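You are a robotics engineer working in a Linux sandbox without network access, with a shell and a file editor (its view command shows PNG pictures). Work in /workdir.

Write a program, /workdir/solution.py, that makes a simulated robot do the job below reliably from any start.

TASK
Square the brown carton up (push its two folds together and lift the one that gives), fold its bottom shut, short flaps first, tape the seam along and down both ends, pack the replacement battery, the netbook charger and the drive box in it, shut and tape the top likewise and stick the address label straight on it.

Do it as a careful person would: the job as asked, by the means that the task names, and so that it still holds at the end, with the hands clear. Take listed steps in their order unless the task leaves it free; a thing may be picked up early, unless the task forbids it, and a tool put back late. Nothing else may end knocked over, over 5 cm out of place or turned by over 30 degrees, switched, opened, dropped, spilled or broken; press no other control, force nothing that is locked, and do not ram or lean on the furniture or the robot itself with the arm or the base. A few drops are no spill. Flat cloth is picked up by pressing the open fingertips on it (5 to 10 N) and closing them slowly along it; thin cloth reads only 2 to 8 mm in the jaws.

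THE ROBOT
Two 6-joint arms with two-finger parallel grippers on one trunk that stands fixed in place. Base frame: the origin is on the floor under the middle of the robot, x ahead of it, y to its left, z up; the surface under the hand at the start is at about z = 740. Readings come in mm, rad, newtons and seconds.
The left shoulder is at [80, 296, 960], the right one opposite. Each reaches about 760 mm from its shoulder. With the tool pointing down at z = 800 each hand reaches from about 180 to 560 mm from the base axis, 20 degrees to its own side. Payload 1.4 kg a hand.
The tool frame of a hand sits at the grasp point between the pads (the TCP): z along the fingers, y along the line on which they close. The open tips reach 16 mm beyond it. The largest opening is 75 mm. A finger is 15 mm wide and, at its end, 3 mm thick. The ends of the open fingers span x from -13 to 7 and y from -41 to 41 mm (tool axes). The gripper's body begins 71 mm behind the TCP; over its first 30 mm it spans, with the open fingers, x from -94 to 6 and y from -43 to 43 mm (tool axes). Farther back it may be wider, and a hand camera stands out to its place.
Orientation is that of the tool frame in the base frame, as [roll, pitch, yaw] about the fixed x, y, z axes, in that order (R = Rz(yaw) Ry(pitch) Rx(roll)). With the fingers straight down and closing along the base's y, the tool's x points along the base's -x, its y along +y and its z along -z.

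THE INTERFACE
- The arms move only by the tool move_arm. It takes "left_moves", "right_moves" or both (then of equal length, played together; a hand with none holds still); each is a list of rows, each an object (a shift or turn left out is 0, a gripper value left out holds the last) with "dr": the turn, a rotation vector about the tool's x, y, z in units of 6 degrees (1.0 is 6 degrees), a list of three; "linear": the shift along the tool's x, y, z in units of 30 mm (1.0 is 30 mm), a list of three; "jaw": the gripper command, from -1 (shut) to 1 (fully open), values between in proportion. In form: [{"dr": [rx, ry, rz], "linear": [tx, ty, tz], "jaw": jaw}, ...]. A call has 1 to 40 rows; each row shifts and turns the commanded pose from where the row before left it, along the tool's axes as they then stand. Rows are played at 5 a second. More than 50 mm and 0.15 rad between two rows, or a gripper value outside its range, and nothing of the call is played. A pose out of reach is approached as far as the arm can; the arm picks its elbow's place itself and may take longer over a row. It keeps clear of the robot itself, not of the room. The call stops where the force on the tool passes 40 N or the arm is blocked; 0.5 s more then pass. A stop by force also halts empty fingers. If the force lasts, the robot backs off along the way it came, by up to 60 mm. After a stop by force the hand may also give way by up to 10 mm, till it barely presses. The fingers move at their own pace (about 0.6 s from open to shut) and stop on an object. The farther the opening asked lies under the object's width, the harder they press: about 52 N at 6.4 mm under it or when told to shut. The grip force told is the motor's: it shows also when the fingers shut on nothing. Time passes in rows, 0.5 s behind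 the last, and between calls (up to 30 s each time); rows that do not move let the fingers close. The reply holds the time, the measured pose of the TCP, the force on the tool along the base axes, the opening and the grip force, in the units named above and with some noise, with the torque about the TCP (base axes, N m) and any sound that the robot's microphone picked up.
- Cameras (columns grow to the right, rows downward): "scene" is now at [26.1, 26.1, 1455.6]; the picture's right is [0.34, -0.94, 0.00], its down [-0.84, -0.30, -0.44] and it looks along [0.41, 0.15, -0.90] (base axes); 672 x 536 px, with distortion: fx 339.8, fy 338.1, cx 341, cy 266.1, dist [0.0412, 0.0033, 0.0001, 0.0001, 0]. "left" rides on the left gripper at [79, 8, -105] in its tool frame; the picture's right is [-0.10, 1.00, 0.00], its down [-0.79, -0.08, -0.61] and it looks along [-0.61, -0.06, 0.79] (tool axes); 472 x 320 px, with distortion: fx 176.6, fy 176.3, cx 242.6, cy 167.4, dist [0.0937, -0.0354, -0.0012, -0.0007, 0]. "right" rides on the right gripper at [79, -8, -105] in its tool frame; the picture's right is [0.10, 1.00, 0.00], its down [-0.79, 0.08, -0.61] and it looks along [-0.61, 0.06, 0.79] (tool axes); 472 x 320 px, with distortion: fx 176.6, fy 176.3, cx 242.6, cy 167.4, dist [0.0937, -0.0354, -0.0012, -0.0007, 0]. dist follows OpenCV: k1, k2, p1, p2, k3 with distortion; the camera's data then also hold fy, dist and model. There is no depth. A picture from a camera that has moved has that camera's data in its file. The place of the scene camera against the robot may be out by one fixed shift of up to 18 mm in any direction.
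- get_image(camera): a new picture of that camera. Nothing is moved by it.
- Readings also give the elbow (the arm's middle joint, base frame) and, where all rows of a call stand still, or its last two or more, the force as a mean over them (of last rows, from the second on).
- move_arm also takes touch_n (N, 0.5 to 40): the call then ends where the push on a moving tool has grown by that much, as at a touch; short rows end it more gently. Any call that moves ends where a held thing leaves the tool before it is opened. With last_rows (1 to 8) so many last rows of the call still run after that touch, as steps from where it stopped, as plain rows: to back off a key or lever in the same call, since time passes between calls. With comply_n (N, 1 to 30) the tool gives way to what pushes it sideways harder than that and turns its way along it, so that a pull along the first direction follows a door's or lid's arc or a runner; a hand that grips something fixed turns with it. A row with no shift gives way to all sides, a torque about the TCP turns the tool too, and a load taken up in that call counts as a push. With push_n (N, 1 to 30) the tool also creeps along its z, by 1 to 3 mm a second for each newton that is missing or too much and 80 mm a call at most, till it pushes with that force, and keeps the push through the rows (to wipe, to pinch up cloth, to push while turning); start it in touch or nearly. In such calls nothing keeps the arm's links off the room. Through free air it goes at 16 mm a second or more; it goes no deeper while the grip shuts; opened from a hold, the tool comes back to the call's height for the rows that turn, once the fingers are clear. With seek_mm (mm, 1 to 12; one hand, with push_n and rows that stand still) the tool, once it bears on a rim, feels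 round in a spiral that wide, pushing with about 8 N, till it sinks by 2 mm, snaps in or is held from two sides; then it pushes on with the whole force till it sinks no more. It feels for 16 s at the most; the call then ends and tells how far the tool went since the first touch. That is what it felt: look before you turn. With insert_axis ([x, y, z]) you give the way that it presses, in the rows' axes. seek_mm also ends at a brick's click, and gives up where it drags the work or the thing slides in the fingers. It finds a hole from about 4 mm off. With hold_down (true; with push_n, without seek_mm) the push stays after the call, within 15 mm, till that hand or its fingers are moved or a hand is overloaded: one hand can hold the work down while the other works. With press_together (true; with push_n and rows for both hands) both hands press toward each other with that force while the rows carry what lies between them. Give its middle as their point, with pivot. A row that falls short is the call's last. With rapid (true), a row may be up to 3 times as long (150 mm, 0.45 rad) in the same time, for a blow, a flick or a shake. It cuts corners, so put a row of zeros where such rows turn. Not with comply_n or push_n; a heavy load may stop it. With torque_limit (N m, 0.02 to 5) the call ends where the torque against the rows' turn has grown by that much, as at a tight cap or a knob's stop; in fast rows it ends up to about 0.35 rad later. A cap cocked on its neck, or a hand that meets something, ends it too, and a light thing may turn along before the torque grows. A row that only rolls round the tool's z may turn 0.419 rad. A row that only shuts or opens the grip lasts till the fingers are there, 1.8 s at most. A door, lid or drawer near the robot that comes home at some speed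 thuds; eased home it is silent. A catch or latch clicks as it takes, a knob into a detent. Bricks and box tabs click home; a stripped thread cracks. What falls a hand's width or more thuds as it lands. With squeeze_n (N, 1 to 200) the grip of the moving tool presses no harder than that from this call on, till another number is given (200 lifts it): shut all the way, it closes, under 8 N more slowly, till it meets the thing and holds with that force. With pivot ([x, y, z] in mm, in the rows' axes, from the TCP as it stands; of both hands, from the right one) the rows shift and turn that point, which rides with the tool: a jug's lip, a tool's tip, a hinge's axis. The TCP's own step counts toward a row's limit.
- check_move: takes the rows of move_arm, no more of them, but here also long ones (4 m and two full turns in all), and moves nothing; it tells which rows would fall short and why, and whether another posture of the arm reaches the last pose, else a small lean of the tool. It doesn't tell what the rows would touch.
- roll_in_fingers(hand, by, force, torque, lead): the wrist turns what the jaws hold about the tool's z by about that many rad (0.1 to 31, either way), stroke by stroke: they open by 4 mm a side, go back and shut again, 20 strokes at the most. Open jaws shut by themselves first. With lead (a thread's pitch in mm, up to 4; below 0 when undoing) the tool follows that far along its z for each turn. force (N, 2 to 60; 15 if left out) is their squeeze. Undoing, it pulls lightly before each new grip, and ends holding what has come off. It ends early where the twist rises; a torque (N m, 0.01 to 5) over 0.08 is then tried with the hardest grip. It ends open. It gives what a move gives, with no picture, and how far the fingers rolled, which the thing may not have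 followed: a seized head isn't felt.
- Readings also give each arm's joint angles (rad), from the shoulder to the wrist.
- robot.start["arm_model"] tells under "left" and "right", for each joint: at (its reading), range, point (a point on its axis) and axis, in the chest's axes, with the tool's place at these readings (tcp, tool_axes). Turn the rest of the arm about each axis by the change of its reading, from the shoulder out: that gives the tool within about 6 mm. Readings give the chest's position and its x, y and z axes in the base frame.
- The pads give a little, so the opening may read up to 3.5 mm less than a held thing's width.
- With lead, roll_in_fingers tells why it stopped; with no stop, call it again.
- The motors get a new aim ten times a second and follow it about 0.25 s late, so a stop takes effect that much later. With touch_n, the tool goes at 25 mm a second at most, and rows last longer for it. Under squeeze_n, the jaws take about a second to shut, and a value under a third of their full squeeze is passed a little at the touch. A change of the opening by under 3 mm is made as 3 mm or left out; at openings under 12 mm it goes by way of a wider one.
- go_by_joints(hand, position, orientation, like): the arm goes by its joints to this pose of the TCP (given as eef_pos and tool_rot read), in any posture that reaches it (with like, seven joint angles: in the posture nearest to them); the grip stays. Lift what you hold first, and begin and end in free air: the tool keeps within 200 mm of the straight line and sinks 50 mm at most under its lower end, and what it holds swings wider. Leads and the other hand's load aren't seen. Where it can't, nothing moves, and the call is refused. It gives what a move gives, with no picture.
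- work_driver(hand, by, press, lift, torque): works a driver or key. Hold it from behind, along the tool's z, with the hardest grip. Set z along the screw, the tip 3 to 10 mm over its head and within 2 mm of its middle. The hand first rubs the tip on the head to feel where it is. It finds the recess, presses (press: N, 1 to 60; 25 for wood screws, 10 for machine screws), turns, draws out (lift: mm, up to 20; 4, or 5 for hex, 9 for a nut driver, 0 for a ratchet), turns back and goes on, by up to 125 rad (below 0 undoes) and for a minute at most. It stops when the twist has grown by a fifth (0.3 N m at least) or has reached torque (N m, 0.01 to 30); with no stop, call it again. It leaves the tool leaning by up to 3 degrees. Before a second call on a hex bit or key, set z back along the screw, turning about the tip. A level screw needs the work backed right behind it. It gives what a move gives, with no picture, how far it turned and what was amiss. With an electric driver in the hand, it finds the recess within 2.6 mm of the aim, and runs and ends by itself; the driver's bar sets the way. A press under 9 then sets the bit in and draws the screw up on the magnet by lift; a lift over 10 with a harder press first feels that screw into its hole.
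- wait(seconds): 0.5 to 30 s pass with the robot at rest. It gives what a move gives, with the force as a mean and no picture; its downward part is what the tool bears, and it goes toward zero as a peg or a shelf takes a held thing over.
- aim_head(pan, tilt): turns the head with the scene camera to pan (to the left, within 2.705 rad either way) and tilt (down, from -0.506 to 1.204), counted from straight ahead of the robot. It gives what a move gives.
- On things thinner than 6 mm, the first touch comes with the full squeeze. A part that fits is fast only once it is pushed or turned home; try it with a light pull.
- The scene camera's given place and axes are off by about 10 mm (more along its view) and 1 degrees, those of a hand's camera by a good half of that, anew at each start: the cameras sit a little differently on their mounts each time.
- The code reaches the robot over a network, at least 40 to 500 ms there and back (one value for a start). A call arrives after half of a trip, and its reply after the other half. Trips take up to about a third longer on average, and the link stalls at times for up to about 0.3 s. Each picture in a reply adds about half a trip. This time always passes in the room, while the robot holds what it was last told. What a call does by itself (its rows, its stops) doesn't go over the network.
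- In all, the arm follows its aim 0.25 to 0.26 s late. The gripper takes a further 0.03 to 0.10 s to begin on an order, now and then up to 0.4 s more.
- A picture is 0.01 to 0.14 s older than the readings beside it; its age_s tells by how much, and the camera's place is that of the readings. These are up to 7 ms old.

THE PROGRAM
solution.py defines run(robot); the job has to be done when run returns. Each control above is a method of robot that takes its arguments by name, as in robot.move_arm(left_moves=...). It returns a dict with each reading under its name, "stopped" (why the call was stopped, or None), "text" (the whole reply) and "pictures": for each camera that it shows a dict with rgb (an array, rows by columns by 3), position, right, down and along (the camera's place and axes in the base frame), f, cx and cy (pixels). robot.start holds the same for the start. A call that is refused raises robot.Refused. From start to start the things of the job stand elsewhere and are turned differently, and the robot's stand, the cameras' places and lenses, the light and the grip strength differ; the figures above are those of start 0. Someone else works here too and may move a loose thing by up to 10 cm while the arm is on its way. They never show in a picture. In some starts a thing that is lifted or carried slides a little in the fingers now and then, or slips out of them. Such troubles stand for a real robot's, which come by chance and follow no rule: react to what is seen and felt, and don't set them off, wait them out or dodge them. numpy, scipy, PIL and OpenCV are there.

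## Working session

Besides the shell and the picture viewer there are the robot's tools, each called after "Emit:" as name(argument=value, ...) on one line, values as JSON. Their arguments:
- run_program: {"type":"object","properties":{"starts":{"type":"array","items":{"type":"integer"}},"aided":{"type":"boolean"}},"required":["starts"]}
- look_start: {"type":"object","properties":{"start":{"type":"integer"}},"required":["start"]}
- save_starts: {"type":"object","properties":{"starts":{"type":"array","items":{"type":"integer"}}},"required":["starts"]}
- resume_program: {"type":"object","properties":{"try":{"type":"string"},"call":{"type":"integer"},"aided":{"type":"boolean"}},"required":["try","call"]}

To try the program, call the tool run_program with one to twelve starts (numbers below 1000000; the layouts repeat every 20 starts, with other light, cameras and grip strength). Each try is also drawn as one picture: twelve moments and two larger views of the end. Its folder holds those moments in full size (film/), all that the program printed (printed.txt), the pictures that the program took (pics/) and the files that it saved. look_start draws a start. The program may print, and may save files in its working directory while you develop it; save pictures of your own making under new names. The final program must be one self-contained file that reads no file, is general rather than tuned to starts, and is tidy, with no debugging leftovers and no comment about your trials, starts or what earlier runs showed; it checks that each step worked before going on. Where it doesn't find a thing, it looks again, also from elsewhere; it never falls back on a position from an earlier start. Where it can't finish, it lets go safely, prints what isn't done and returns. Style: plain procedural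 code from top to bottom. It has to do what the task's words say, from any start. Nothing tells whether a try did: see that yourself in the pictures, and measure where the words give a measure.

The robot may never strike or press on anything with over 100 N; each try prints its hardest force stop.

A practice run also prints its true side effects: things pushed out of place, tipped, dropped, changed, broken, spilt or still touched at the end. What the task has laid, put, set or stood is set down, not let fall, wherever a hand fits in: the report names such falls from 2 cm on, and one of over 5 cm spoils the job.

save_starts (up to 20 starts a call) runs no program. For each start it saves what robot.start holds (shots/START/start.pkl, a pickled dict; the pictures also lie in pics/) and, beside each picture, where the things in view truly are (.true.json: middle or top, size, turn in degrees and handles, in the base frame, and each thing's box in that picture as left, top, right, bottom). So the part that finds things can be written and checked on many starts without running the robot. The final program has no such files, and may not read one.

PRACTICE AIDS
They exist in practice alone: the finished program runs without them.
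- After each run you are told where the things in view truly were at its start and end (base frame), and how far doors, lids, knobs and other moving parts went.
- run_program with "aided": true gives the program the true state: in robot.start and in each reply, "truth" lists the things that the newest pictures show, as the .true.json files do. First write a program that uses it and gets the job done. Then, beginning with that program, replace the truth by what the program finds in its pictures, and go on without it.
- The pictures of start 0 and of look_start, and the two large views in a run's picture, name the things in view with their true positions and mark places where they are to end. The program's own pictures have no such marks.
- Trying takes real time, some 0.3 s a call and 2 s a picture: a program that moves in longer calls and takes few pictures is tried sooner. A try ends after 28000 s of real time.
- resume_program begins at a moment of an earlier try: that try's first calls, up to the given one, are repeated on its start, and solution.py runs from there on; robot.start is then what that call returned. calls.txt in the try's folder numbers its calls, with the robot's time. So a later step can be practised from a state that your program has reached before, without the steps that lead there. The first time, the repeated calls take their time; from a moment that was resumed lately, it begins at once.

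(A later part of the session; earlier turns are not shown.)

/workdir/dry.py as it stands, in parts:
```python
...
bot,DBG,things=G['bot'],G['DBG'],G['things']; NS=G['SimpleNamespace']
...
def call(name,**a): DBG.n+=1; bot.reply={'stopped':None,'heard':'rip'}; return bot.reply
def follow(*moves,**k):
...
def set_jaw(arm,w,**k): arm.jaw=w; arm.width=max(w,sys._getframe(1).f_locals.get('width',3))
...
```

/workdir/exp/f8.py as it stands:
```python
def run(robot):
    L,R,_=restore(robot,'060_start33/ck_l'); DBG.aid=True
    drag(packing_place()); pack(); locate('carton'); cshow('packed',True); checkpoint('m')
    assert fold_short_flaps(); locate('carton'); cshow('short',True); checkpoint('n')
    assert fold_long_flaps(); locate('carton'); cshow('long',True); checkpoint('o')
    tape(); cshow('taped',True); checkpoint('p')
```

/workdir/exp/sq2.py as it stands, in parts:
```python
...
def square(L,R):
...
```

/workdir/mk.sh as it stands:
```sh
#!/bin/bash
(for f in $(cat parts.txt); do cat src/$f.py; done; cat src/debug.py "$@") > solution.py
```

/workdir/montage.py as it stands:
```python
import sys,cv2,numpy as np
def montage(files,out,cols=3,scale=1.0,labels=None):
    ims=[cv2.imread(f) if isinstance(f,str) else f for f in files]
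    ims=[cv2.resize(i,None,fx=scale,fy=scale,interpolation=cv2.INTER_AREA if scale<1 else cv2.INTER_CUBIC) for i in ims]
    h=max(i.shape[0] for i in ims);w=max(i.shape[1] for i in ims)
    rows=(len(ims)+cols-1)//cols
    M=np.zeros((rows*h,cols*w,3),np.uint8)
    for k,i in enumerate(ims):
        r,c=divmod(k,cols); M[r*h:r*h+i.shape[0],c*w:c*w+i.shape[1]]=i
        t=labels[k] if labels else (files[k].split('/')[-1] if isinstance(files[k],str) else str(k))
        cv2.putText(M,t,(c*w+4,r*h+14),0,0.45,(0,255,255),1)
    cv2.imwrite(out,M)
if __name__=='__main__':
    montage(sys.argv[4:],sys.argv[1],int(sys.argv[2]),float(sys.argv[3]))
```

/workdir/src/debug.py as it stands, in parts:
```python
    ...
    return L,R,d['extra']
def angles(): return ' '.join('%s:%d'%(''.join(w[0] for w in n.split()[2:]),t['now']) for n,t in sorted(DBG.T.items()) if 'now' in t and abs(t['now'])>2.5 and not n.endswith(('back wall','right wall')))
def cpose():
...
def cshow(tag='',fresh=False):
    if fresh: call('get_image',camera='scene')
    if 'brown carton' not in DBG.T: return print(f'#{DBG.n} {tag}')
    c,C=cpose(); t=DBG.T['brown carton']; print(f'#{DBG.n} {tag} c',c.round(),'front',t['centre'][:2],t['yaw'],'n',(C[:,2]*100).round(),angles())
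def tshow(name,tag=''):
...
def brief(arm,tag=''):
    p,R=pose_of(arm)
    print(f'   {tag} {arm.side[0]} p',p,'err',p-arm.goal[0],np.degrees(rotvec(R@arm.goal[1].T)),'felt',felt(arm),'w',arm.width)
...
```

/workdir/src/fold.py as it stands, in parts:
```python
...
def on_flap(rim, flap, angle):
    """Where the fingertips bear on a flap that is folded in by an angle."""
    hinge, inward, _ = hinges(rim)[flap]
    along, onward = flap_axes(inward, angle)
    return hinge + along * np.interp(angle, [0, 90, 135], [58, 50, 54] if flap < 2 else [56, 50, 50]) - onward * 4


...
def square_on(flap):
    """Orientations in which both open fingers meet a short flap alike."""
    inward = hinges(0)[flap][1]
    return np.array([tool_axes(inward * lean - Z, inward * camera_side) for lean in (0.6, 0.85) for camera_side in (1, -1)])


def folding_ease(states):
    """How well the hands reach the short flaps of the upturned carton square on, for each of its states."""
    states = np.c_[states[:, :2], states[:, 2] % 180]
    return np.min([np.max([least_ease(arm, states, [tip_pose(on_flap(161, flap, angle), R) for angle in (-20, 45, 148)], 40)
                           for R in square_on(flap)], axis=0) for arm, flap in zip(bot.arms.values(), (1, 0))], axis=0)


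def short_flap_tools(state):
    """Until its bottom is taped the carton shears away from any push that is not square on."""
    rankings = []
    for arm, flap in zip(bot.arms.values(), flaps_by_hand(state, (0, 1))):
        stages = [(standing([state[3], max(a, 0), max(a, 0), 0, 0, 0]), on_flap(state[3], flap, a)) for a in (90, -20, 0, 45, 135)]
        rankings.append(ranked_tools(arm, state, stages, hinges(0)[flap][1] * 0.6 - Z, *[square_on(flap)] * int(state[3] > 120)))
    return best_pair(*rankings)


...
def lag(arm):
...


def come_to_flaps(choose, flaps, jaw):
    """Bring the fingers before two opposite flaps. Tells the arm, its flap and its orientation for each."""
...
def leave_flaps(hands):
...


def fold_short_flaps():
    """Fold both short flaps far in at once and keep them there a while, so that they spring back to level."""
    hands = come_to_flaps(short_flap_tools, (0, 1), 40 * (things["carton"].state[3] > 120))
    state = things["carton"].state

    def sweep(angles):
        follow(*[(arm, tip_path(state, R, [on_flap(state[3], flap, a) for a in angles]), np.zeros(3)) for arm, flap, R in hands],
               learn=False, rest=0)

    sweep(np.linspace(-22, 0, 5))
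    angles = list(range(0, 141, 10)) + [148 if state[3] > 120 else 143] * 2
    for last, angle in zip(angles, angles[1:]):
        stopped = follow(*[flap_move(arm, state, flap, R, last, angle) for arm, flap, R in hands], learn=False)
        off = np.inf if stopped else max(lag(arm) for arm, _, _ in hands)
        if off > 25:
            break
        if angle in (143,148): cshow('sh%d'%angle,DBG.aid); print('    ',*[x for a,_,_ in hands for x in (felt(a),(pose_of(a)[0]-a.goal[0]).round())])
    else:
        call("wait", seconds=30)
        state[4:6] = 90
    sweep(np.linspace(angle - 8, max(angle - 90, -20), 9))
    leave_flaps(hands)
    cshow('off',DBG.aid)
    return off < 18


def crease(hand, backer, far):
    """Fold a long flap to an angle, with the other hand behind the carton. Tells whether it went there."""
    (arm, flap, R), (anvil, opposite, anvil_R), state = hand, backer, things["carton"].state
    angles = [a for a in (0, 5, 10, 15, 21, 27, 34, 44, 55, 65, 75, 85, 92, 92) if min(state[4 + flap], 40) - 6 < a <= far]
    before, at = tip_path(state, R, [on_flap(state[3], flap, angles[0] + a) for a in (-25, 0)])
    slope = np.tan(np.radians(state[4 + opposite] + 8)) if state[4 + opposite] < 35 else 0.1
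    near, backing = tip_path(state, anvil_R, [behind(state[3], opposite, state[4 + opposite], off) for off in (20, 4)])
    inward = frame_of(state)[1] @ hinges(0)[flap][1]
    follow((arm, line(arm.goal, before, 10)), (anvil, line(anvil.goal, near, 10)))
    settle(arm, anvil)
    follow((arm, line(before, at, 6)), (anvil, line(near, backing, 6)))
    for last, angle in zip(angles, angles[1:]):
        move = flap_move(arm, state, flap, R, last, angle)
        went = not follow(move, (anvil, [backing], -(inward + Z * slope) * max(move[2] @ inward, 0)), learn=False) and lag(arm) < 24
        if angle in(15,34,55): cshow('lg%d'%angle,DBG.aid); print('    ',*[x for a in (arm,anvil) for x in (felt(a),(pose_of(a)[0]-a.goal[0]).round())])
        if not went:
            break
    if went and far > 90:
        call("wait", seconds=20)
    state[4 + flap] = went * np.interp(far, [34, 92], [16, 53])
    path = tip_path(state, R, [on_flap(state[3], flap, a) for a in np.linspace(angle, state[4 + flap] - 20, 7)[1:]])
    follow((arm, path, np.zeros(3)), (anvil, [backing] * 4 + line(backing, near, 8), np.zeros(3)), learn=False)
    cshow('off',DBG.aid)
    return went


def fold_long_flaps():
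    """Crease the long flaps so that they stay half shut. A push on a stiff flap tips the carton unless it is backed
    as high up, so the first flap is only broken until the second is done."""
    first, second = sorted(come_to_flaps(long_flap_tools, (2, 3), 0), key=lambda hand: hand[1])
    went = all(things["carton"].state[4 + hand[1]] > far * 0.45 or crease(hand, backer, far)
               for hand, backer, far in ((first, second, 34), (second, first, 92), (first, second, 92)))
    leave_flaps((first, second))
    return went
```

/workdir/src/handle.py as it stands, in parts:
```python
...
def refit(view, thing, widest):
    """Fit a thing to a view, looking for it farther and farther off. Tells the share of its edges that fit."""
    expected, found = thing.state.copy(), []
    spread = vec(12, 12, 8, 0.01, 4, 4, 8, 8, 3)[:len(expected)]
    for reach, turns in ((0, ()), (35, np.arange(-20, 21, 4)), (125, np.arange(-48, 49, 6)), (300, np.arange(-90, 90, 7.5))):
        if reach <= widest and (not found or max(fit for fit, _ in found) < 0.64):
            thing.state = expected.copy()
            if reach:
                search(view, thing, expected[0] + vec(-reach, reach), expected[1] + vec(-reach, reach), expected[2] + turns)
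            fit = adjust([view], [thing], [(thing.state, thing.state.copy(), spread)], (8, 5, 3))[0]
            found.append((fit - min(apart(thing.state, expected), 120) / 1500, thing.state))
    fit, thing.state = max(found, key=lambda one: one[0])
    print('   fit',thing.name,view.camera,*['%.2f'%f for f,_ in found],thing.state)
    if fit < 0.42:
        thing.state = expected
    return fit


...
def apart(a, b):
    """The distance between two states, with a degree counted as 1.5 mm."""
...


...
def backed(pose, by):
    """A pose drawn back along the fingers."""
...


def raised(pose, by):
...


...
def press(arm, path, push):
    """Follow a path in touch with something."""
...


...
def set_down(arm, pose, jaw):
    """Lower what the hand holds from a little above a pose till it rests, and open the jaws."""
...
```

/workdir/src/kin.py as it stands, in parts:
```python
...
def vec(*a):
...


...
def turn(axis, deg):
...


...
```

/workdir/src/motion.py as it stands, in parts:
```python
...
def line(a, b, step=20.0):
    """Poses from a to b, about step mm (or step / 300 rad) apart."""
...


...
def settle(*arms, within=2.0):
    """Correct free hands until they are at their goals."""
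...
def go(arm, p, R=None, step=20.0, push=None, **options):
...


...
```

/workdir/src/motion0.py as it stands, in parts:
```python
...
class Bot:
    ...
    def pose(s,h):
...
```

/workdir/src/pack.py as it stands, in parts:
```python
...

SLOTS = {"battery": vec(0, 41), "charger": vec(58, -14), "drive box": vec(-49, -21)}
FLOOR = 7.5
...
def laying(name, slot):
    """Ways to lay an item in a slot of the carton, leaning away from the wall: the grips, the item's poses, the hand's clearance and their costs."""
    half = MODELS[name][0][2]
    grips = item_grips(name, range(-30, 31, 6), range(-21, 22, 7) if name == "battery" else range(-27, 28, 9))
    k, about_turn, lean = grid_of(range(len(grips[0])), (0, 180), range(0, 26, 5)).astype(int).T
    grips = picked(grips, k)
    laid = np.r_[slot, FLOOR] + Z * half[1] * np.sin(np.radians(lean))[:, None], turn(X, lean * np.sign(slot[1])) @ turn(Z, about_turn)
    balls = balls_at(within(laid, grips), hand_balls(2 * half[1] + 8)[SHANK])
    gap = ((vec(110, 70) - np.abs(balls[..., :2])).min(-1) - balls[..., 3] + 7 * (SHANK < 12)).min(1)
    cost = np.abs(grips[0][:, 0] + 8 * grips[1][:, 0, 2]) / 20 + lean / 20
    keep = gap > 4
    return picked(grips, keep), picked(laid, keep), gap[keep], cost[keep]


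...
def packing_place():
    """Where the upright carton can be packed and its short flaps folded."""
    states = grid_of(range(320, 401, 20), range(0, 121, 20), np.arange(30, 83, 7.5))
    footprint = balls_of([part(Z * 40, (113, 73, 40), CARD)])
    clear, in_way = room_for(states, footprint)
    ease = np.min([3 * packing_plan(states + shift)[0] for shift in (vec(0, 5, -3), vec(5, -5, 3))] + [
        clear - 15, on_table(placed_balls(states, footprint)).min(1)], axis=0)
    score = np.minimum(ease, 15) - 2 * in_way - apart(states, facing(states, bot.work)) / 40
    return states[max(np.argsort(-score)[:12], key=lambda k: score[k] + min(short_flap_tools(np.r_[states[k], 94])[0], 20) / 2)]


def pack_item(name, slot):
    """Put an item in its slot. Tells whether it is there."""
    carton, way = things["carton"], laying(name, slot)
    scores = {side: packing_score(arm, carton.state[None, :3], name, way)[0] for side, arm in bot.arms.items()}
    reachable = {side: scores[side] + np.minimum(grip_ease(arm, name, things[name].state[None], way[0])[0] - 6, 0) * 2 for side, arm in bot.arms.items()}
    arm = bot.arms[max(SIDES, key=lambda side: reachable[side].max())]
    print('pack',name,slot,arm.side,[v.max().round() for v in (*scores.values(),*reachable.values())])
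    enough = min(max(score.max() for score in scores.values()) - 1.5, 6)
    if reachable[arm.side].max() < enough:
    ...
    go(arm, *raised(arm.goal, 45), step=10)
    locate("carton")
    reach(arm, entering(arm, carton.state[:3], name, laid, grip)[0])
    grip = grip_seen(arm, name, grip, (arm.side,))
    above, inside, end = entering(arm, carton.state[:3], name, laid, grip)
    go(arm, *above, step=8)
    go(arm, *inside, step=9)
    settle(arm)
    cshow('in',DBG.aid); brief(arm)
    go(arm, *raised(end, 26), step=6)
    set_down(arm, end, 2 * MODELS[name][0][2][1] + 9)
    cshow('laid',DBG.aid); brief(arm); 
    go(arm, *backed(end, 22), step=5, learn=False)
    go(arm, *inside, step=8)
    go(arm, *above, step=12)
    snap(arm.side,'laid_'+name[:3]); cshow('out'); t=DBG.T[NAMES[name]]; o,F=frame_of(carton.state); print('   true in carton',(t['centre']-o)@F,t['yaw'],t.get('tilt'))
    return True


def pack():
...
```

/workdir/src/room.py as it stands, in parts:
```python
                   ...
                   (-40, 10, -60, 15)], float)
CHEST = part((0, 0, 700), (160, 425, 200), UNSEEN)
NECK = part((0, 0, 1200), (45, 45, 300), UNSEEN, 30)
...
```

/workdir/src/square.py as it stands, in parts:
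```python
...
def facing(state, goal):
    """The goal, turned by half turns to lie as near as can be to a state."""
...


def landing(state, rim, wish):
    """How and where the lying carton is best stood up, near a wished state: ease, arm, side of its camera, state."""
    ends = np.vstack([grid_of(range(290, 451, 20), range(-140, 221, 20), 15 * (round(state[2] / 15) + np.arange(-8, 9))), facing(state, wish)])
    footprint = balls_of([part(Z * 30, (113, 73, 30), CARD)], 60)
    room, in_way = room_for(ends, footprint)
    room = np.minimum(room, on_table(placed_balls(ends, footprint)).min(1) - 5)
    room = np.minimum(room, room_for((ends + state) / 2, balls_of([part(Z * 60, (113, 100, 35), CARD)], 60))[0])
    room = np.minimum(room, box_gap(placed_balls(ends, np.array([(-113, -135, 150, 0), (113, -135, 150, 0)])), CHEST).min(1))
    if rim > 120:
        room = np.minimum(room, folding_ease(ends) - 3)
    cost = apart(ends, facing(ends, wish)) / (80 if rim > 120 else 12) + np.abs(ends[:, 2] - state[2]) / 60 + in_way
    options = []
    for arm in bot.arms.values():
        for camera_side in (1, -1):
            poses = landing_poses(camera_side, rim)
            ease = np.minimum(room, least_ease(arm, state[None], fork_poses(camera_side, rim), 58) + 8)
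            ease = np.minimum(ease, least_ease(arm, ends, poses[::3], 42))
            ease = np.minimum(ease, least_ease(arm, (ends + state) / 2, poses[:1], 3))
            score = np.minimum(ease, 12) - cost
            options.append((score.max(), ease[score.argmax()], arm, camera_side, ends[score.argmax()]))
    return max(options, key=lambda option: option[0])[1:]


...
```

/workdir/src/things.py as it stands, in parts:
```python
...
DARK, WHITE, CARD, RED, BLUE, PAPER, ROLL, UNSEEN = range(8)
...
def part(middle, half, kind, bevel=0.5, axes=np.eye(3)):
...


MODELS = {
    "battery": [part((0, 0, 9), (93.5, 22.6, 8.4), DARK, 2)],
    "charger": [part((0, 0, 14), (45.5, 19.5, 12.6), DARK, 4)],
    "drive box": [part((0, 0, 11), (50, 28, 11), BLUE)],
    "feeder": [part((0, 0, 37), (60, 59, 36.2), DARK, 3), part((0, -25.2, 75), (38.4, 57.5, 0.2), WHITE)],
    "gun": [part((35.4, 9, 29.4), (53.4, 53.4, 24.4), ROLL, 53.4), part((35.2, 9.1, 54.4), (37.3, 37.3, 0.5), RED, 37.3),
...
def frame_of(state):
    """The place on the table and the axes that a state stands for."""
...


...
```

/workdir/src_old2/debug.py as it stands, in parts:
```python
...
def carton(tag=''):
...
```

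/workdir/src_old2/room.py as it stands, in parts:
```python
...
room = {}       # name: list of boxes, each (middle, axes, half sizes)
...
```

View /workdir/tmp/m.png

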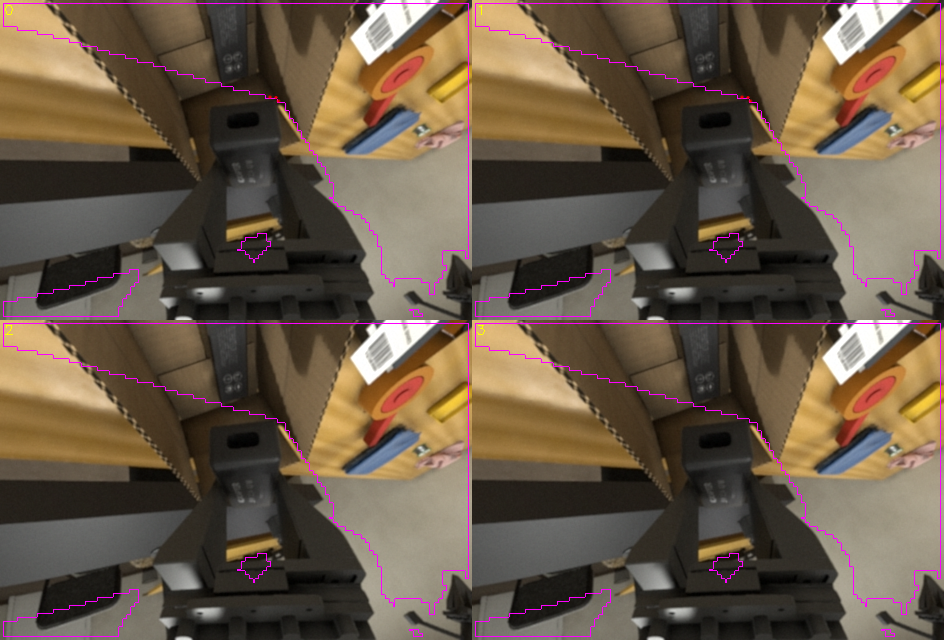

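```bash
cd /workdir; python - <<'E'
def sub(f,a,b):
    s=open(f).read(); assert a in s,(f,a); open(f,'w').write(s.replace(a,b))
sub('src/room.py','part((0, 0, 700), (160, 425, 200), UNSEEN)','part((0, 0, 820), (160, 425, 80), UNSEEN)')
sub('src/fold.py','''def folding_ease(states):
    """How well the hands reach the short flaps of the upturned carton square on, for each of its states."""''','''def folding_ease(states, rim):
    """How well the hands reach the short flaps square on, for each of the carton's states."""''')
sub('src/fold.py','on_flap(161, flap, angle), R) for angle in (-20, 45, 148)]','on_flap(rim, flap, angle), R) for angle in (-20, 45, 148)]')
sub('src/square.py','folding_ease(ends) - 3','folding_ease(ends, rim) - 3')
sub('src/fold.py','*[square_on(flap)] * int(state[3] > 120))','square_on(flap))')
sub('src/fold.py','40 * (things["carton"].state[3] > 120))','40)')
sub('src/fold.py','[148 if state[3] > 120 else 143] * 2','[148, 148]')
sub('src/fold.py','call("wait", seconds=30)','call("wait", seconds=2)')
sub('src/fold.py','call("wait", seconds=20)','call("wait", seconds=2)')
sub('src/fold.py','at once and keep them there a while, so that','at once, so that')
sub('src/fold.py','if angle in (143,148)','if angle in (140,148)')
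s=open('src/fold.py').read(); a=s.index('def fold_long_flaps')
s=s[:a]+'''def fold_long_flaps():
    """Crease the long flaps so that they stay half shut.

    A push on a stiff flap tips the empty carton unless it is backed as high up, so there the first flap is only broken
    until the second is done. A flap that catches on the edge of a short one is free once the other has pressed that down."""
    first, second = sorted(come_to_flaps(long_flap_tools, (2, 3), 0), key=lambda hand: hand[1])
    state = things["carton"].state
    for hand, backer, far in ((first, second, 34 if state[3] > 120 else 92), (second, first, 92), (first, second, 92)):
        if state[4 + hand[1]] < far * 0.45:
            crease(hand, backer, far)
    leave_flaps((first, second))
    return min(state[6:8]) > 41
'''
s=s.replace('''    cshow('off',DBG.aid)
    return went
''','''    cshow('off',DBG.aid)
''').replace('behind the carton. Tells whether it went there."""','behind the carton."""')
open('src/fold.py','w').write(s)
sub('src/pack.py','vec(58, -14), "drive box": vec(-49, -21)','vec(58, -13), "drive box": vec(-50, -18)')
sub('src/pack.py','vec(0, 41)','vec(0, 39)')
sub('src/pack.py','range(0, 26, 5))','range(20 * (name == "battery"), 26, 5))')
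sub('src/pack.py','''    cshow('laid',DBG.aid); brief(arm); 
''','''    cshow('laid',DBG.aid); brief(arm); 
    if name == "battery":
        end = snug(arm, end, frame_of(carton.state)[1][:, 1] * np.sign(slot[1]))
''')
sub('src/pack.py','''def pack_item(''','''def snug(arm, pose, way):
    """Push the battery against the wall with the lower finger, while the upper one closes in over it. Tells the hand's pose."""
    end = pose[0] + way * 10 + Z * 4, pose[1]
    follow((arm, line(pose, raised(pose, 4), 3)), learn=False)
    width, arm.jaw = arm.jaw, 42
    follow((arm, line(arm.goal, end, 2), way * 2), ramp=width, learn=False, rest=3)
    press(arm, [end], np.zeros(3))
    return end


def pack_item(''')
sub('src/pack.py','2 * MODELS[name][0][2][1] + 9)','2 * MODELS[name][0][2][1] + 11)')
sub('src/pack.py','''        clear - 15, on_table''','''        folding_ease(states, 94), clear - 15, on_table''')
sub('src/pack.py','''    score = np.minimum(ease, 15) - 2 * in_way - apart(states, facing(states, bot.work)) / 40
    return states[max(np.argsort(-score)[:12], key=lambda k: score[k] + min(short_flap_tools(np.r_[states[k], 94])[0], 20) / 2)]''','''    return states[np.argmax(np.minimum(ease, 15) - 2 * in_way - apart(states, facing(states, bot.work)) / 40)]''')
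E
./mk.sh exp/f8.py; export OMP_NUM_THREADS=1 OPENBLAS_NUM_THREADS=1; python dry.py 2>&1 | grep -v '^   [( ]' | tail -22
```

```text
drag [392.3  47.6 180. ] [400.   20.  247.5] left -1.0 1.0 0.0 0.0 102 9
pack battery [-0. 39.] left [np.float64(6.0), np.float64(4.0), np.float64(6.0), np.float64(-385.0)]
take battery left 44.2
   true in carton [-268.8 -142.7    9. ] 168.0 0
pack charger [-58. -13.] left [np.float64(7.0), np.float64(9.0), np.float64(7.0), np.float64(-504.0)]
take charger left 38.0
   true in carton [-353.4   17.    14. ] 110.0 0
pack drive box [ 50. -18.] left [np.float64(6.0), np.float64(-75.0), np.float64(6.0), np.float64(-480.0)]
take drive box left 55.0
   true in carton [-253.2   39.1   11. ] 152.0 0
tools 24 [ 5.  0. -9.] [-9.  0. -5.] [-5. -0. -9.] [ 9.  0. -5.]
drag [400.   20.  247.5] [425.  20. 170.] right 1.0 1.0 20.0 0.0 111 10
tools 29 [ 0.  7. -7.] [ 9. -4. -4.] [-0. -7. -7.] [10. -0.  0.]
take gun right 21.5
dry end, calls 733 cpu 34
```

Emit:
resume_program(try="060_start33", call=570, aided=true)

```text
start 33: the program crashed; ended at 1609 s after 164 calls; force stops 0; side effects: ship battery was dropped, not set down; picture: runs/065_start33/film.png
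truly, at the start (base frame, mm): brown carton middle [249.0, 105.0, 742.0], turned -74.0 degrees; replacement battery middle [371.0, 323.0, 749.0], turned 168.0 degrees; brown carton inside top [211.0, 94.0, 813.0], turned -74.0 degrees; netbook charger middle [498.0, 48.0, 754.0], turned 109.0 degrees; drive box middle [516.0, 206.0, 751.0], turned 175.0 degrees; address label middle [506.0, -178.0, 815.0], turned -98.0 degrees; brown carton back wall middle [287.0, -30.0, 751.0], turned to 178.0 degrees (shut 90.0, open 0.0); brown carton back bottom flap middle [209.0, -52.0, 751.0], turned to 0.0 degrees (shut 90.0, open 0.0); brown carton back top flap middle [366.0, -8.0, 751.0], turned to 0.0 degrees (shut 90.0, open 0.0); brown carton left top flap middle [313.0, 165.0, 748.0], turned to 0.0 degrees (shut 90.0, open 0.0); brown carton front bottom flap middle [171.0, 83.0, 742.0], turned to 0.0 degrees (shut 90.0, open 0.0); brown carton left wall middle [238.0, 143.0, 748.0], turned to 2.0 degrees (shut 90.0, open 0.0); brown carton front top flap middle [328.0, 127.0, 742.0], turned to 0.0 degrees (shut 90.0, open 0.0); brown carton left bottom flap middle [164.0, 122.0, 748.0], turned to 0.0 degrees (shut 90.0, open 0.0); label feeder middle [531.0, -182.0, 777.0], turned -98.0 degrees; red tape gun middle [460.0, -357.0, 769.0], turned 2.0 degrees
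truly, at the end (base frame, mm): brown carton middle [335.0, 48.0, 787.0], turned 65.0 degrees; replacement battery middle [409.0, 1.0, 756.0], turned -115.0 degrees; brown carton inside top [401.0, 18.0, 748.0], turned 65.0 degrees; netbook charger middle [395.0, 82.0, 767.0], turned -112.0 degrees; drive box middle [349.0, -7.0, 767.0], turned 66.0 degrees; address label middle [506.0, -178.0, 815.0], turned -98.0 degrees; brown carton left top flap middle [368.0, -51.0, 839.0], turned to 73.5 degrees (shut 90.0, open 0.0); brown carton right top flap middle [434.0, 89.0, 839.0], turned to 74.0 degrees (shut 90.0, open 0.0); brown carton front top flap middle [335.0, 48.0, 869.0], turned to -1.3 degrees (shut 90.0, open 0.0); brown carton back top flap middle [468.0, -10.0, 869.0], turned to -0.7 degrees (shut 90.0, open 0.0); brown carton left wall middle [355.0, -83.0, 787.0], turned to 88.7 degrees (shut 90.0, open 0.0); brown carton right wall middle [448.0, 121.0, 787.0], turned to 88.7 degrees (shut 90.0, open 0.0); brown carton left bottom flap middle [369.0, -50.0, 745.0], turned to 89.8 degrees (shut 90.0, open 0.0); brown carton back wall middle [467.0, -9.0, 787.0], turned to 91.3 degrees (shut 90.0, open 0.0); brown carton right bottom flap middle [434.0, 88.0, 745.0], turned to 89.8 degrees (shut 90.0, open 0.0); brown carton back bottom flap middle [435.0, 6.0, 742.0], turned to 90.1 degrees (shut 90.0, open 0.0)
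truly, parts that move: brown carton back wall turns from 90 (shut) to 0 (open) degrees: 178 at the start, 91.3 to 178 on the way, 91.3 at the end; brown carton back bottom flap turns from 90 (shut) to 0 (open) degrees: 0 at the start, 0 to 90.3 on the way, 90.1 at the end; brown carton back top flap turns from 90 (shut) to 0 (open) degrees: 0 at the start, -0.7 to 0 on the way, -0.7 at the end; brown carton left top flap turns from 90 (shut) to 0 (open) degrees: 0 at the start, -3.5 to 124 on the way, 73.5 at the end; brown carton front bottom flap turns from 90 (shut) to 0 (open) degrees: 0 at the start, 0 to 90.3 on the way, 90.1 at the end; brown carton left wall turns from 90 (shut) to 0 (open) degrees: 2 at the start, 2 to 88.7 on the way, 88.7 at the end; brown carton front top flap turns from 90 (shut) to 0 (open) degrees: 0 at the start, -1.3 to 1.2 on the way, -1.3 at the end; brown carton left bottom flap turns from 90 (shut) to 0 (open) degrees: 0 at the start, 0 to 90 on the way, 89.8 at the end
nt [335.0, 48.0] 66.0 n [ -0.  -0. 100.] bbf:90 fbf:90 lbf:89 lw:88 rbf:89
    l p [413.9  74.7 831.3] err [-0.8 -1.3  1.1] [ 0.1  0.4 -0.7] felt [-0. -0. -0.] w 39.7
#662 laid c [401.  20. 787.] front [335.0, 48.0] 66.0 n [ -0.  -0. 100.] bbf:90 fbf:90 lbf:89 lw:88 rbf:89
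    l p [413.2  77.  790.6] err [ 2.  -0.6 20.5] [ 0.1 -0.6 -0.1] felt [ 2.2  0.8 -8.1] w 49.8
#666 out c [401.  20. 787.] front [335.0, 48.0] 66.0 n [ -0.  -0. 100.] bbf:90 fbf:90 lbf:89 lw:88 rbf:89
   true in carton [-49.8 -29.4  27. ] -112.0 90
pack drive box [ 50. -18.] left [np.float64(6.0), np.float64(-75.0), np.float64(6.0), np.float64(-480.0)]
   fit drive box left 0.89 [533.3 248.2 -27.7]
take drive box left 54.8
   fit carton scene 0.69 [401.1  24.7 245.4  94.   -0.1  -8.3  -0.2  -3.3  -3.4]
   in hand drive box ('left',) [0.8] [ 1.4  0.1  0.6  0.1 -0.3 -0.1]
#689 in c [401.  20. 787.] front [335.0, 48.0] 66.0 n [ -0.  -0. 100.] bbf:90 fbf:90 lbf:89 lw:88 rbf:89
    l p [372.9 -12.5 832.2] err [-1.1  0.7 -0.4] [0.4 0.3 0.3] felt [-0.1 -0.1  0. ] w 54.8
#698 laid c [401.  20. 787.] front [335.0, 48.0] 65.0 n [ -0.  -0. 100.] bbf:90 fbf:90 lbf:89 lw:88 rbf:89
    l p [371.4 -14.2 790.9] err [ 2.3 -3.3 18.3] [-0.8 -0.6  0.2] felt [-0.4 -1.1 -6.4] w 66.6
#702 out c [401.  20. 787.] front [335.0, 48.0] 65.0 n [ -0.  -0. 100.] bbf:90 fbf:90 lbf:89 lw:88 rbf:89
   true in carton [ 54.5 -21.3  30. ] 65.0 28
   fit carton scene 0.66 [401.9  22.4 246.3  94.   -1.8  -6.1  -0.8  -2.4   0.2]
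#706 packed c [401.  20. 787.] front [335.0, 48.0] 65.0 n [ -0.  -0. 100.] bbf:90 fbf:90 lbf:89 lw:88 rbf:89
== checkpoint m call 706
tools 22 [ 5.  0. -9.] [-9.  0. -5.] [-5. -0. -9.] [ 9.  0. -5.]
   fit carton scene 0.74 [403.3  25.7 245.7  94.    2.4  -5.9  -0.3  -2.7  -2.7]
#730 sh140 c [401.  20. 787.] front [335.0, 48.0] 65.0 n [ -0.  -0. 100.] bbf:90 fbf:90 lbf:89 ltf:123 lw:88 rbf:89 rtf:125
     [ 2.2  4.1 -9.1] [  3. -10.  14.] [-2.3 -5.7 -5.3] [11. 16. 12.]
#734 off c [401.  20. 787.] front [335.0, 48.0] 65.0 n [ -0.  -0. 100.] bbf:90 fbf:90 lbf:89 ltf:73 lw:88 rbf:89 rtf:74
Traceback (most recent call last):
  File "solution.py", line 2131, in run
    assert fold_short_flaps(); locate('carton'); cshow('short',True); checkpoint('n')
           ~~~~~~~~~~~~~~~~^^
AssertionError
```

```bash
cd /workdir; grep -v ' fit ' runs/065_start33/printed.txt | cut -c1-170 | sed 's/bbf:90 fbf:90 lbf:.. //' | head -22; r=runs/065_start33; ls $r/*left.png | tr '\n' ' ';  python montage.py tmp/m.png 3 0.9 $(ls $r/v6*left.png | head -3) $r/laid_bat.png $r/laid_cha.png $r/laid_dri.png
```

```text
drag [392.3  47.6 180. ] [400.   20.  247.5] left -1.0 1.0 0.0 0.0 102 9
#588 dragged c [398.  21. 790.] front [331.0, 48.0] 67.0 n [  2.  -2. 100.] lw:88 rbf:90
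    l p [333.   48.2 885.3] err [0.4 0.3 1.3] [-0.1  0.  -0.6] felt [ 0.1  0.1 -0. ] w 2.7
pack battery [-0. 39.] left [np.float64(6.0), np.float64(4.0), np.float64(6.0), np.float64(-385.0)]
take battery left 45.8
   in hand battery ('left',) [0.9] [ 1.  -0.1  2.1 -0.  -0.2  0.2]
#615 in c [396.  22. 787.] front [330.0, 49.0] 67.0 n [ -0.  -0. 100.] lw:88 rbf:90
    l p [409.    1.2 834.1] err [-0.5 -0.3  0.7] [0.1 0.3 0.4] felt [-0.   0.1  0.1] w 45.8
#622 laid c [396.  22. 787.] front [330.0, 49.0] 67.0 n [ -0.  -0. 100.] lw:88 rbf:90
    l p [419.7  -3.8 772.6] err [-0.6 -0.8 -0.9] [ 0.2 -0.1 -0.2] felt [-0.2  0.3  0.7] w 55.6
#629 out c [401.  20. 787.] front [335.0, 48.0] 66.0 n [ -0.  -0. 100.] lw:88 rbf:89
   true in carton [  8.9  12.8 203. ] -116.0 22
pack charger [-58. -13.] left [np.float64(7.0), np.float64(9.0), np.float64(7.0), np.float64(-504.0)]
take charger left 39.7
   in hand charger ('left',) [0.9] [ 2.3 -0.1  1.1 -0.1 -0.9 -0. ]
#655 in c [401.  20. 787.] front [335.0, 48.0] 66.0 n [ -0.  -0. 100.] lw:88 rbf:89
    l p [413.9  74.7 831.3] err [-0.8 -1.3  1.1] [ 0.1  0.4 -0.7] felt [-0. -0. -0.] w 39.7
#662 laid c [401.  20. 787.] front [335.0, 48.0] 66.0 n [ -0.  -0. 100.] lw:88 rbf:89
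    l p [413.2  77.  790.6] err [ 2.  -0.6 20.5] [ 0.1 -0.6 -0.1] felt [ 2.2  0.8 -8.1] w 49.8
#666 out c [401.  20. 787.] front [335.0, 48.0] 66.0 n [ -0.  -0. 100.] lw:88 rbf:89
   true in carton [-49.8 -29.4  27. ] -112.0 90
pack drive box [ 50. -18.] left [np.float64(6.0), np.float64(-75.0), np.float64(6.0), np.float64(-480.0)]
runs/065_start33/v599_left.png runs/065_start33/v611_left.png runs/065_start33/v636_left.png runs/065_start33/v648_left.png runs/065_start33/v670_left.png runs/065_start33/v684_left.png 
```

```bash
cd /workdir; python - <<'E'
def sub(f,a,b):
    s=open(f).read(); assert a in s,(f,a); open(f,'w').write(s.replace(a,b))
s=open('src/pack.py').read(); a=s.index('def snug'); b=s.index('def pack_item')
s=s[:a]+'''def snug(arm, pose, way):
    """Push the battery that the hand has just laid against the wall, with shut fingers that swing about the wrist."""
    end, swing = (pose[0] - way * 7, pose[1]), turn(np.cross(Z, way), 9.5)
    wrist = end[0] + end[1] @ vec(-44, 0, -167)
    start = wrist + swing @ (end[0] - wrist), swing @ end[1]
    go(arm, *raised(start, 32), step=6)
    set_jaw(arm, 0)
    go(arm, *start, step=6)
    settle(arm)
    press(arm, line(start, end, 3) + [end] * 2, way * 2)
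    press(arm, line(end, raised(start, 20), 5), np.zeros(3))


'''+s[b:]
a=s.index("    go(arm, *raised(end, 26), step=6)"); b=s.index("    go(arm, *inside, step=8)")
s=s[:a]+'''    axes = frame_of(carton.state)[1]
    for _ in range(3):
        go(arm, *raised(end, 26), step=6)
        settle(arm)
        go(arm, *raised(end, 2), step=6, learn=False)
        cshow('low',DBG.aid); brief(arm)
        if lag(arm) < 9:
            break
        end = end[0] + 4 * axes[:, :2] @ np.sign(slot), end[1]
    set_down(arm, end, 2 * MODELS[name][0][2][1] + 11)
    go(arm, *backed(end, 28), step=5, learn=False)
    if name == "battery":
        snug(arm, end, axes[:, 1] * np.sign(slot[1]))
'''+s[b:]
open('src/pack.py','w').write(s)
sub('src/pack.py','vec(0, 39)','vec(0, 32)')
sub('src/pack.py','range(20 * (name == "battery"), 26, 5))','(15,) if name == "battery" else range(0, 26, 5))')
sub('src/pack.py',"    cshow('in',DBG.aid); brief(arm)\n","")
sub('src/pack.py',"cshow('low',DBG.aid); brief(arm)","brief(arm)")
sub('src/debug.py',"and not n.endswith(('back wall','right wall'))","and not n.endswith(('back wall','right wall')) and not ('bottom' in n and t['now']>88)")
sub('src/debug.py',",'front',t['centre'][:2],t['yaw'],'n',(C[:,2]*100).round(),angles())",",t['yaw'],'n',(C[:,2]*100).round().astype(int),angles())")
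sub('src/handle.py',"    print('   fit',","    if fit<0.6 or len(found)>1 or not callable(thing.model) and fit<0.7: print('   fit',")
E
./mk.sh exp/f8.py; export OMP_NUM_THREADS=1 OPENBLAS_NUM_THREADS=1; python dry.py 2>&1 | grep -v '^   [( ]' | tail -22
```

```text
drag [392.3  47.6 180. ] [400.   20.  247.5] left -1.0 1.0 0.0 0.0 102 9
pack battery [-0. 32.] left [np.float64(7.0), np.float64(4.0), np.float64(7.0), np.float64(-385.0)]
take battery left 44.2
   true in carton [-268.8 -142.7    9. ] 168.0 0
pack charger [-58. -13.] left [np.float64(7.0), np.float64(9.0), np.float64(7.0), np.float64(-504.0)]
take charger left 38.0
   true in carton [-353.4   17.    14. ] 110.0 0
pack drive box [ 50. -18.] left [np.float64(6.0), np.float64(-75.0), np.float64(6.0), np.float64(-480.0)]
take drive box left 55.0
   true in carton [-253.2   39.1   11. ] 152.0 0
tools 24 [ 5.  0. -9.] [-9.  0. -5.] [-5. -0. -9.] [ 9.  0. -5.]
drag [400.   20.  247.5] [425.  20. 170.] right 1.0 1.0 20.0 0.0 111 10
tools 29 [ 0.  7. -7.] [ 9. -4. -4.] [-0. -7. -7.] [10. -0.  0.]
take gun right 21.5
dry end, calls 737 cpu 31
```

Emit:
resume_program(try="060_start33", call=570, aided=true)

```text
start 33: the program crashed; ended at 1669 s after 195 calls; force stops 2, the hardest at 43 N; side effects: none; picture: runs/066_start33/film.png
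truly, at the start (base frame, mm): brown carton middle [249.0, 105.0, 742.0], turned -74.0 degrees; replacement battery middle [371.0, 323.0, 749.0], turned 168.0 degrees; brown carton inside top [211.0, 94.0, 813.0], turned -74.0 degrees; netbook charger middle [498.0, 48.0, 754.0], turned 109.0 degrees; drive box middle [516.0, 206.0, 751.0], turned 175.0 degrees; address label middle [506.0, -178.0, 815.0], turned -98.0 degrees; brown carton back wall middle [287.0, -30.0, 751.0], turned to 178.0 degrees (shut 90.0, open 0.0); brown carton back bottom flap middle [209.0, -52.0, 751.0], turned to 0.0 degrees (shut 90.0, open 0.0); brown carton back top flap middle [366.0, -8.0, 751.0], turned to 0.0 degrees (shut 90.0, open 0.0); brown carton left top flap middle [313.0, 165.0, 748.0], turned to 0.0 degrees (shut 90.0, open 0.0); brown carton front bottom flap middle [171.0, 83.0, 742.0], turned to 0.0 degrees (shut 90.0, open 0.0); brown carton left wall middle [238.0, 143.0, 748.0], turned to 2.0 degrees (shut 90.0, open 0.0); brown carton front top flap middle [328.0, 127.0, 742.0], turned to 0.0 degrees (shut 90.0, open 0.0); brown carton left bottom flap middle [164.0, 122.0, 748.0], turned to 0.0 degrees (shut 90.0, open 0.0); label feeder middle [531.0, -182.0, 777.0], turned -98.0 degrees; red tape gun middle [460.0, -357.0, 769.0], turned 2.0 degrees
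truly, at the end (base frame, mm): brown carton middle [319.0, 47.0, 787.0], turned 66.0 degrees; replacement battery middle [406.0, -1.0, 756.0], turned -117.0 degrees; brown carton inside top [384.0, 18.0, 748.0], turned 66.0 degrees; netbook charger middle [396.0, 81.0, 761.0], turned -117.0 degrees; drive box middle [342.0, -16.0, 767.0], turned 69.0 degrees; address label middle [506.0, -178.0, 815.0], turned -98.0 degrees; brown carton right top flap middle [417.0, 89.0, 834.0], turned to 81.5 degrees (shut 90.0, open 0.0); brown carton left top flap middle [352.0, -51.0, 839.0], turned to 74.3 degrees (shut 90.0, open 0.0); brown carton front top flap middle [318.0, 47.0, 869.0], turned to -1.1 degrees (shut 90.0, open 0.0); brown carton back top flap middle [451.0, -9.0, 869.0], turned to -0.7 degrees (shut 90.0, open 0.0); brown carton right wall middle [431.0, 121.0, 787.0], turned to 88.7 degrees (shut 90.0, open 0.0); brown carton left wall middle [339.0, -83.0, 787.0], turned to 88.7 degrees (shut 90.0, open 0.0); brown carton right bottom flap middle [416.0, 88.0, 745.0], turned to 89.7 degrees (shut 90.0, open 0.0); brown carton back wall middle [451.0, -9.0, 787.0], turned to 91.3 degrees (shut 90.0, open 0.0); brown carton left bottom flap middle [353.0, -50.0, 745.0], turned to 89.7 degrees (shut 90.0, open 0.0); brown carton back bottom flap middle [418.0, 6.0, 742.0], turned to 90.0 degrees (shut 90.0, open 0.0)
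truly, parts that move: brown carton back wall turns from 90 (shut) to 0 (open) degrees: 178 at the start, 91.3 to 178 on the way, 91.3 at the end; brown carton back bottom flap turns from 90 (shut) to 0 (open) degrees: 0 at the start, 0 to 90.3 on the way, 90 at the end; brown carton back top flap turns from 90 (shut) to 0 (open) degrees: 0 at the start, -0.7 to 0 on the way, -0.7 at the end; brown carton left top flap turns from 90 (shut) to 0 (open) degrees: 0 at the start, -4.8 to 125.3 on the way, 74.3 at the end; brown carton front bottom flap turns from 90 (shut) to 0 (open) degrees: 0 at the start, 0 to 90.3 on the way, 90 at the end; brown carton left wall turns from 90 (shut) to 0 (open) degrees: 2 at the start, 2 to 88.7 on the way, 88.7 at the end; brown carton front top flap turns from 90 (shut) to 0 (open) degrees: 0 at the start, -1.1 to 1.2 on the way, -1.1 at the end; brown carton left bottom flap turns from 90 (shut) to 0 (open) degrees: 0 at the start, 0 to 90 on the way, 89.7 at the end
 (left hand): the force on the tool passed its limit at 43 N (the readings are from after the stop); the commanded pose is now the measured one
#638 out c [388.  24. 787.] 67.0 n [  0   0 100] lw:88
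   true in carton [12.5 15.8 16. ] -115.0 0
pack charger [-58. -13.] left [np.float64(7.0), np.float64(9.0), np.float64(7.0), np.float64(-504.0)]
take charger left 39.7
   in hand charger ('left',) [0.9] [ 1.5 -0.1  2.2 -0.1 -0.6 -0.1]
    l p [398.8  80.1 788.2] err [ 1.2 -2.2 16.5] [-0.5 -0.5  0.2] felt [ 1.8  1.2 -6.8] w 39.7
    l p [402.3  81.9 788.5] err [ 6.9 -5.6 16.8] [-1.1 -2.  -0.4] felt [ 0.8  1.5 -6.4] w 39.7
    l p [400.6  88.8 788.1] err [ 7.4 -4.  16.4] [-1.1 -2.  -0.4] felt [ 0.7  1.4 -6.1] w 39.7
  [678] STOP stopped in row 1 (left hand): the force on the tool passed its limit at 40 N (the readings are from after the stop); the commanded pose is now the measured one
#682 out c [388.  25. 787.] 67.0 n [  0   0 100] lw:88
   true in carton [-59.2 -14.6  29. ] -114.0 30
pack drive box [ 50. -18.] left [np.float64(6.0), np.float64(-75.0), np.float64(6.0), np.float64(-480.0)]
   fit drive box left 0.65 [535.1 247.6 -27.8]
take drive box left 54.8
   fit carton scene 0.64 0.64 0.69 [388.8  31.  247.2  94.    0.6  -6.2   0.6  -3.2  -2.8]
   in hand drive box ('left',) [0.8] [-0.4  0.2 -0.1 -0.   0.1  0.1]
    l p [358.4  -9.3 792.6] err [ 0.7 -2.3 16.7] [-1.  -0.1  0.1] felt [-0.1 -0.9 -6.2] w 54.8
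    l p [357.9 -16.6 792.1] err [ 5.5 -7.5 16.3] [-2.  -1.6  0. ] felt [-0.8 -0.2 -5.4] w 54.8
    l p [354.1 -14.4 791.9] err [ 6.9 -3.2 16.1] [-1.5 -1.7  0.4] felt [-1.1 -0.7 -5.6] w 54.8
#735 out c [385.  19. 787.] 66.0 n [  0   0 100] lw:88
   true in carton [ 61.1 -24.   27. ] 69.0 20
#739 packed c [385.  19. 787.] 66.0 n [  0   0 100] lw:88
== checkpoint m call 739
tools 25 [ 5.  0. -9.] [-9.  0. -5.] [-5. -0. -9.] [ 9.  0. -5.]
#761 sh140 c [385.  19. 787.] 66.0 n [  0   0 100] ltf:125 lw:88 rtf:138
     [ 1.2  2.3 -2.5] [-1. -3.  2.] [-2.4 -4.5 -6.1] [12. 12. 12.]
#765 off c [385.  19. 787.] 66.0 n [  0   0 100] ltf:74 lw:88 rtf:81
Traceback (most recent call last):
  File "solution.py", line 2140, in run
    assert fold_short_flaps(); locate('carton'); cshow('short',True); checkpoint('n')
           ~~~~~~~~~~~~~~~~^^
AssertionError
```

```bash
cd /workdir; grep -v ' fit ' runs/066_start33/printed.txt | cut -c1-170 | head -12; sed -n 612,640p runs/066_start33/calls.txt | tr '\n' ';'; r=runs/066_start33; python montage.py tmp/m.png 3 0.9 $r/laid_bat.png $r/laid_cha.png $r/laid_dri.png
```

```text
drag [392.3  47.6 180. ] [400.   20.  247.5] left -1.0 1.0 0.0 0.0 102 9
#583 dragged c [400.  19. 787.] 68.0 n [  0   0 100] lw:88
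    l p [332.1  48.1 883.1] err [-0.5  0.1 -0.9] [0.  0.2 0.1] felt [ 0.1  0.  -0. ] w 2.7
pack battery [-0. 32.] left [np.float64(7.0), np.float64(4.0), np.float64(7.0), np.float64(-385.0)]
take battery left 45.8
   in hand battery ('left',) [0.8] [-0.4 -0.2  2.8  0.1 -2.2 -0.3]
    l p [421.3  -2.3 776.6] err [ 1.6 -2.8  3.4] [-0.9  0.1  0.4] felt [ 0.2  0.2 -0.9] w 45.8
  [634] STOP stopped in row 4 (left hand): the force on the tool passed its limit at 43 N (the readings are from after the stop); the commanded pose is now the measured o
#638 out c [388.  24. 787.] 67.0 n [  0   0 100] lw:88
   true in carton [12.5 15.8 16. ] -115.0 0
pack charger [-58. -13.] left [np.float64(7.0), np.float64(9.0), np.float64(7.0), np.float64(-504.0)]
take charger left 39.7
612 1374.8 s move_arm;613 1376.2 s move_arm;614 1377.7 s move_arm;615 1379.1 s move_arm;616 1381.5 s move_arm;617 1383.0 s move_arm;618 1385.0 s move_arm;619 1386.4 s move_arm;620 1387.8 s move_arm;621 1389.2 s move_arm;622 1390.6 s move_arm;623 1392.0 s move_arm;624 1393.6 s move_arm;625 1395.1 s move_arm;626 1397.5 s move_arm;627 1400.6 s move_arm;628 1403.4 s move_arm;629 1405.9 s move_arm;630 1407.3 s move_arm;631 1408.6 s move_arm;632 1410.1 s move_arm;633 1411.5 s move_arm;634 1413.0 s move_arm;635 1416.2 s move_arm;636 1418.8 s move_arm;637 1422.2 s move_arm;638 1422.5 s get_image;639 1431.2 s move_arm;640 1432.6 s move_arm;
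```

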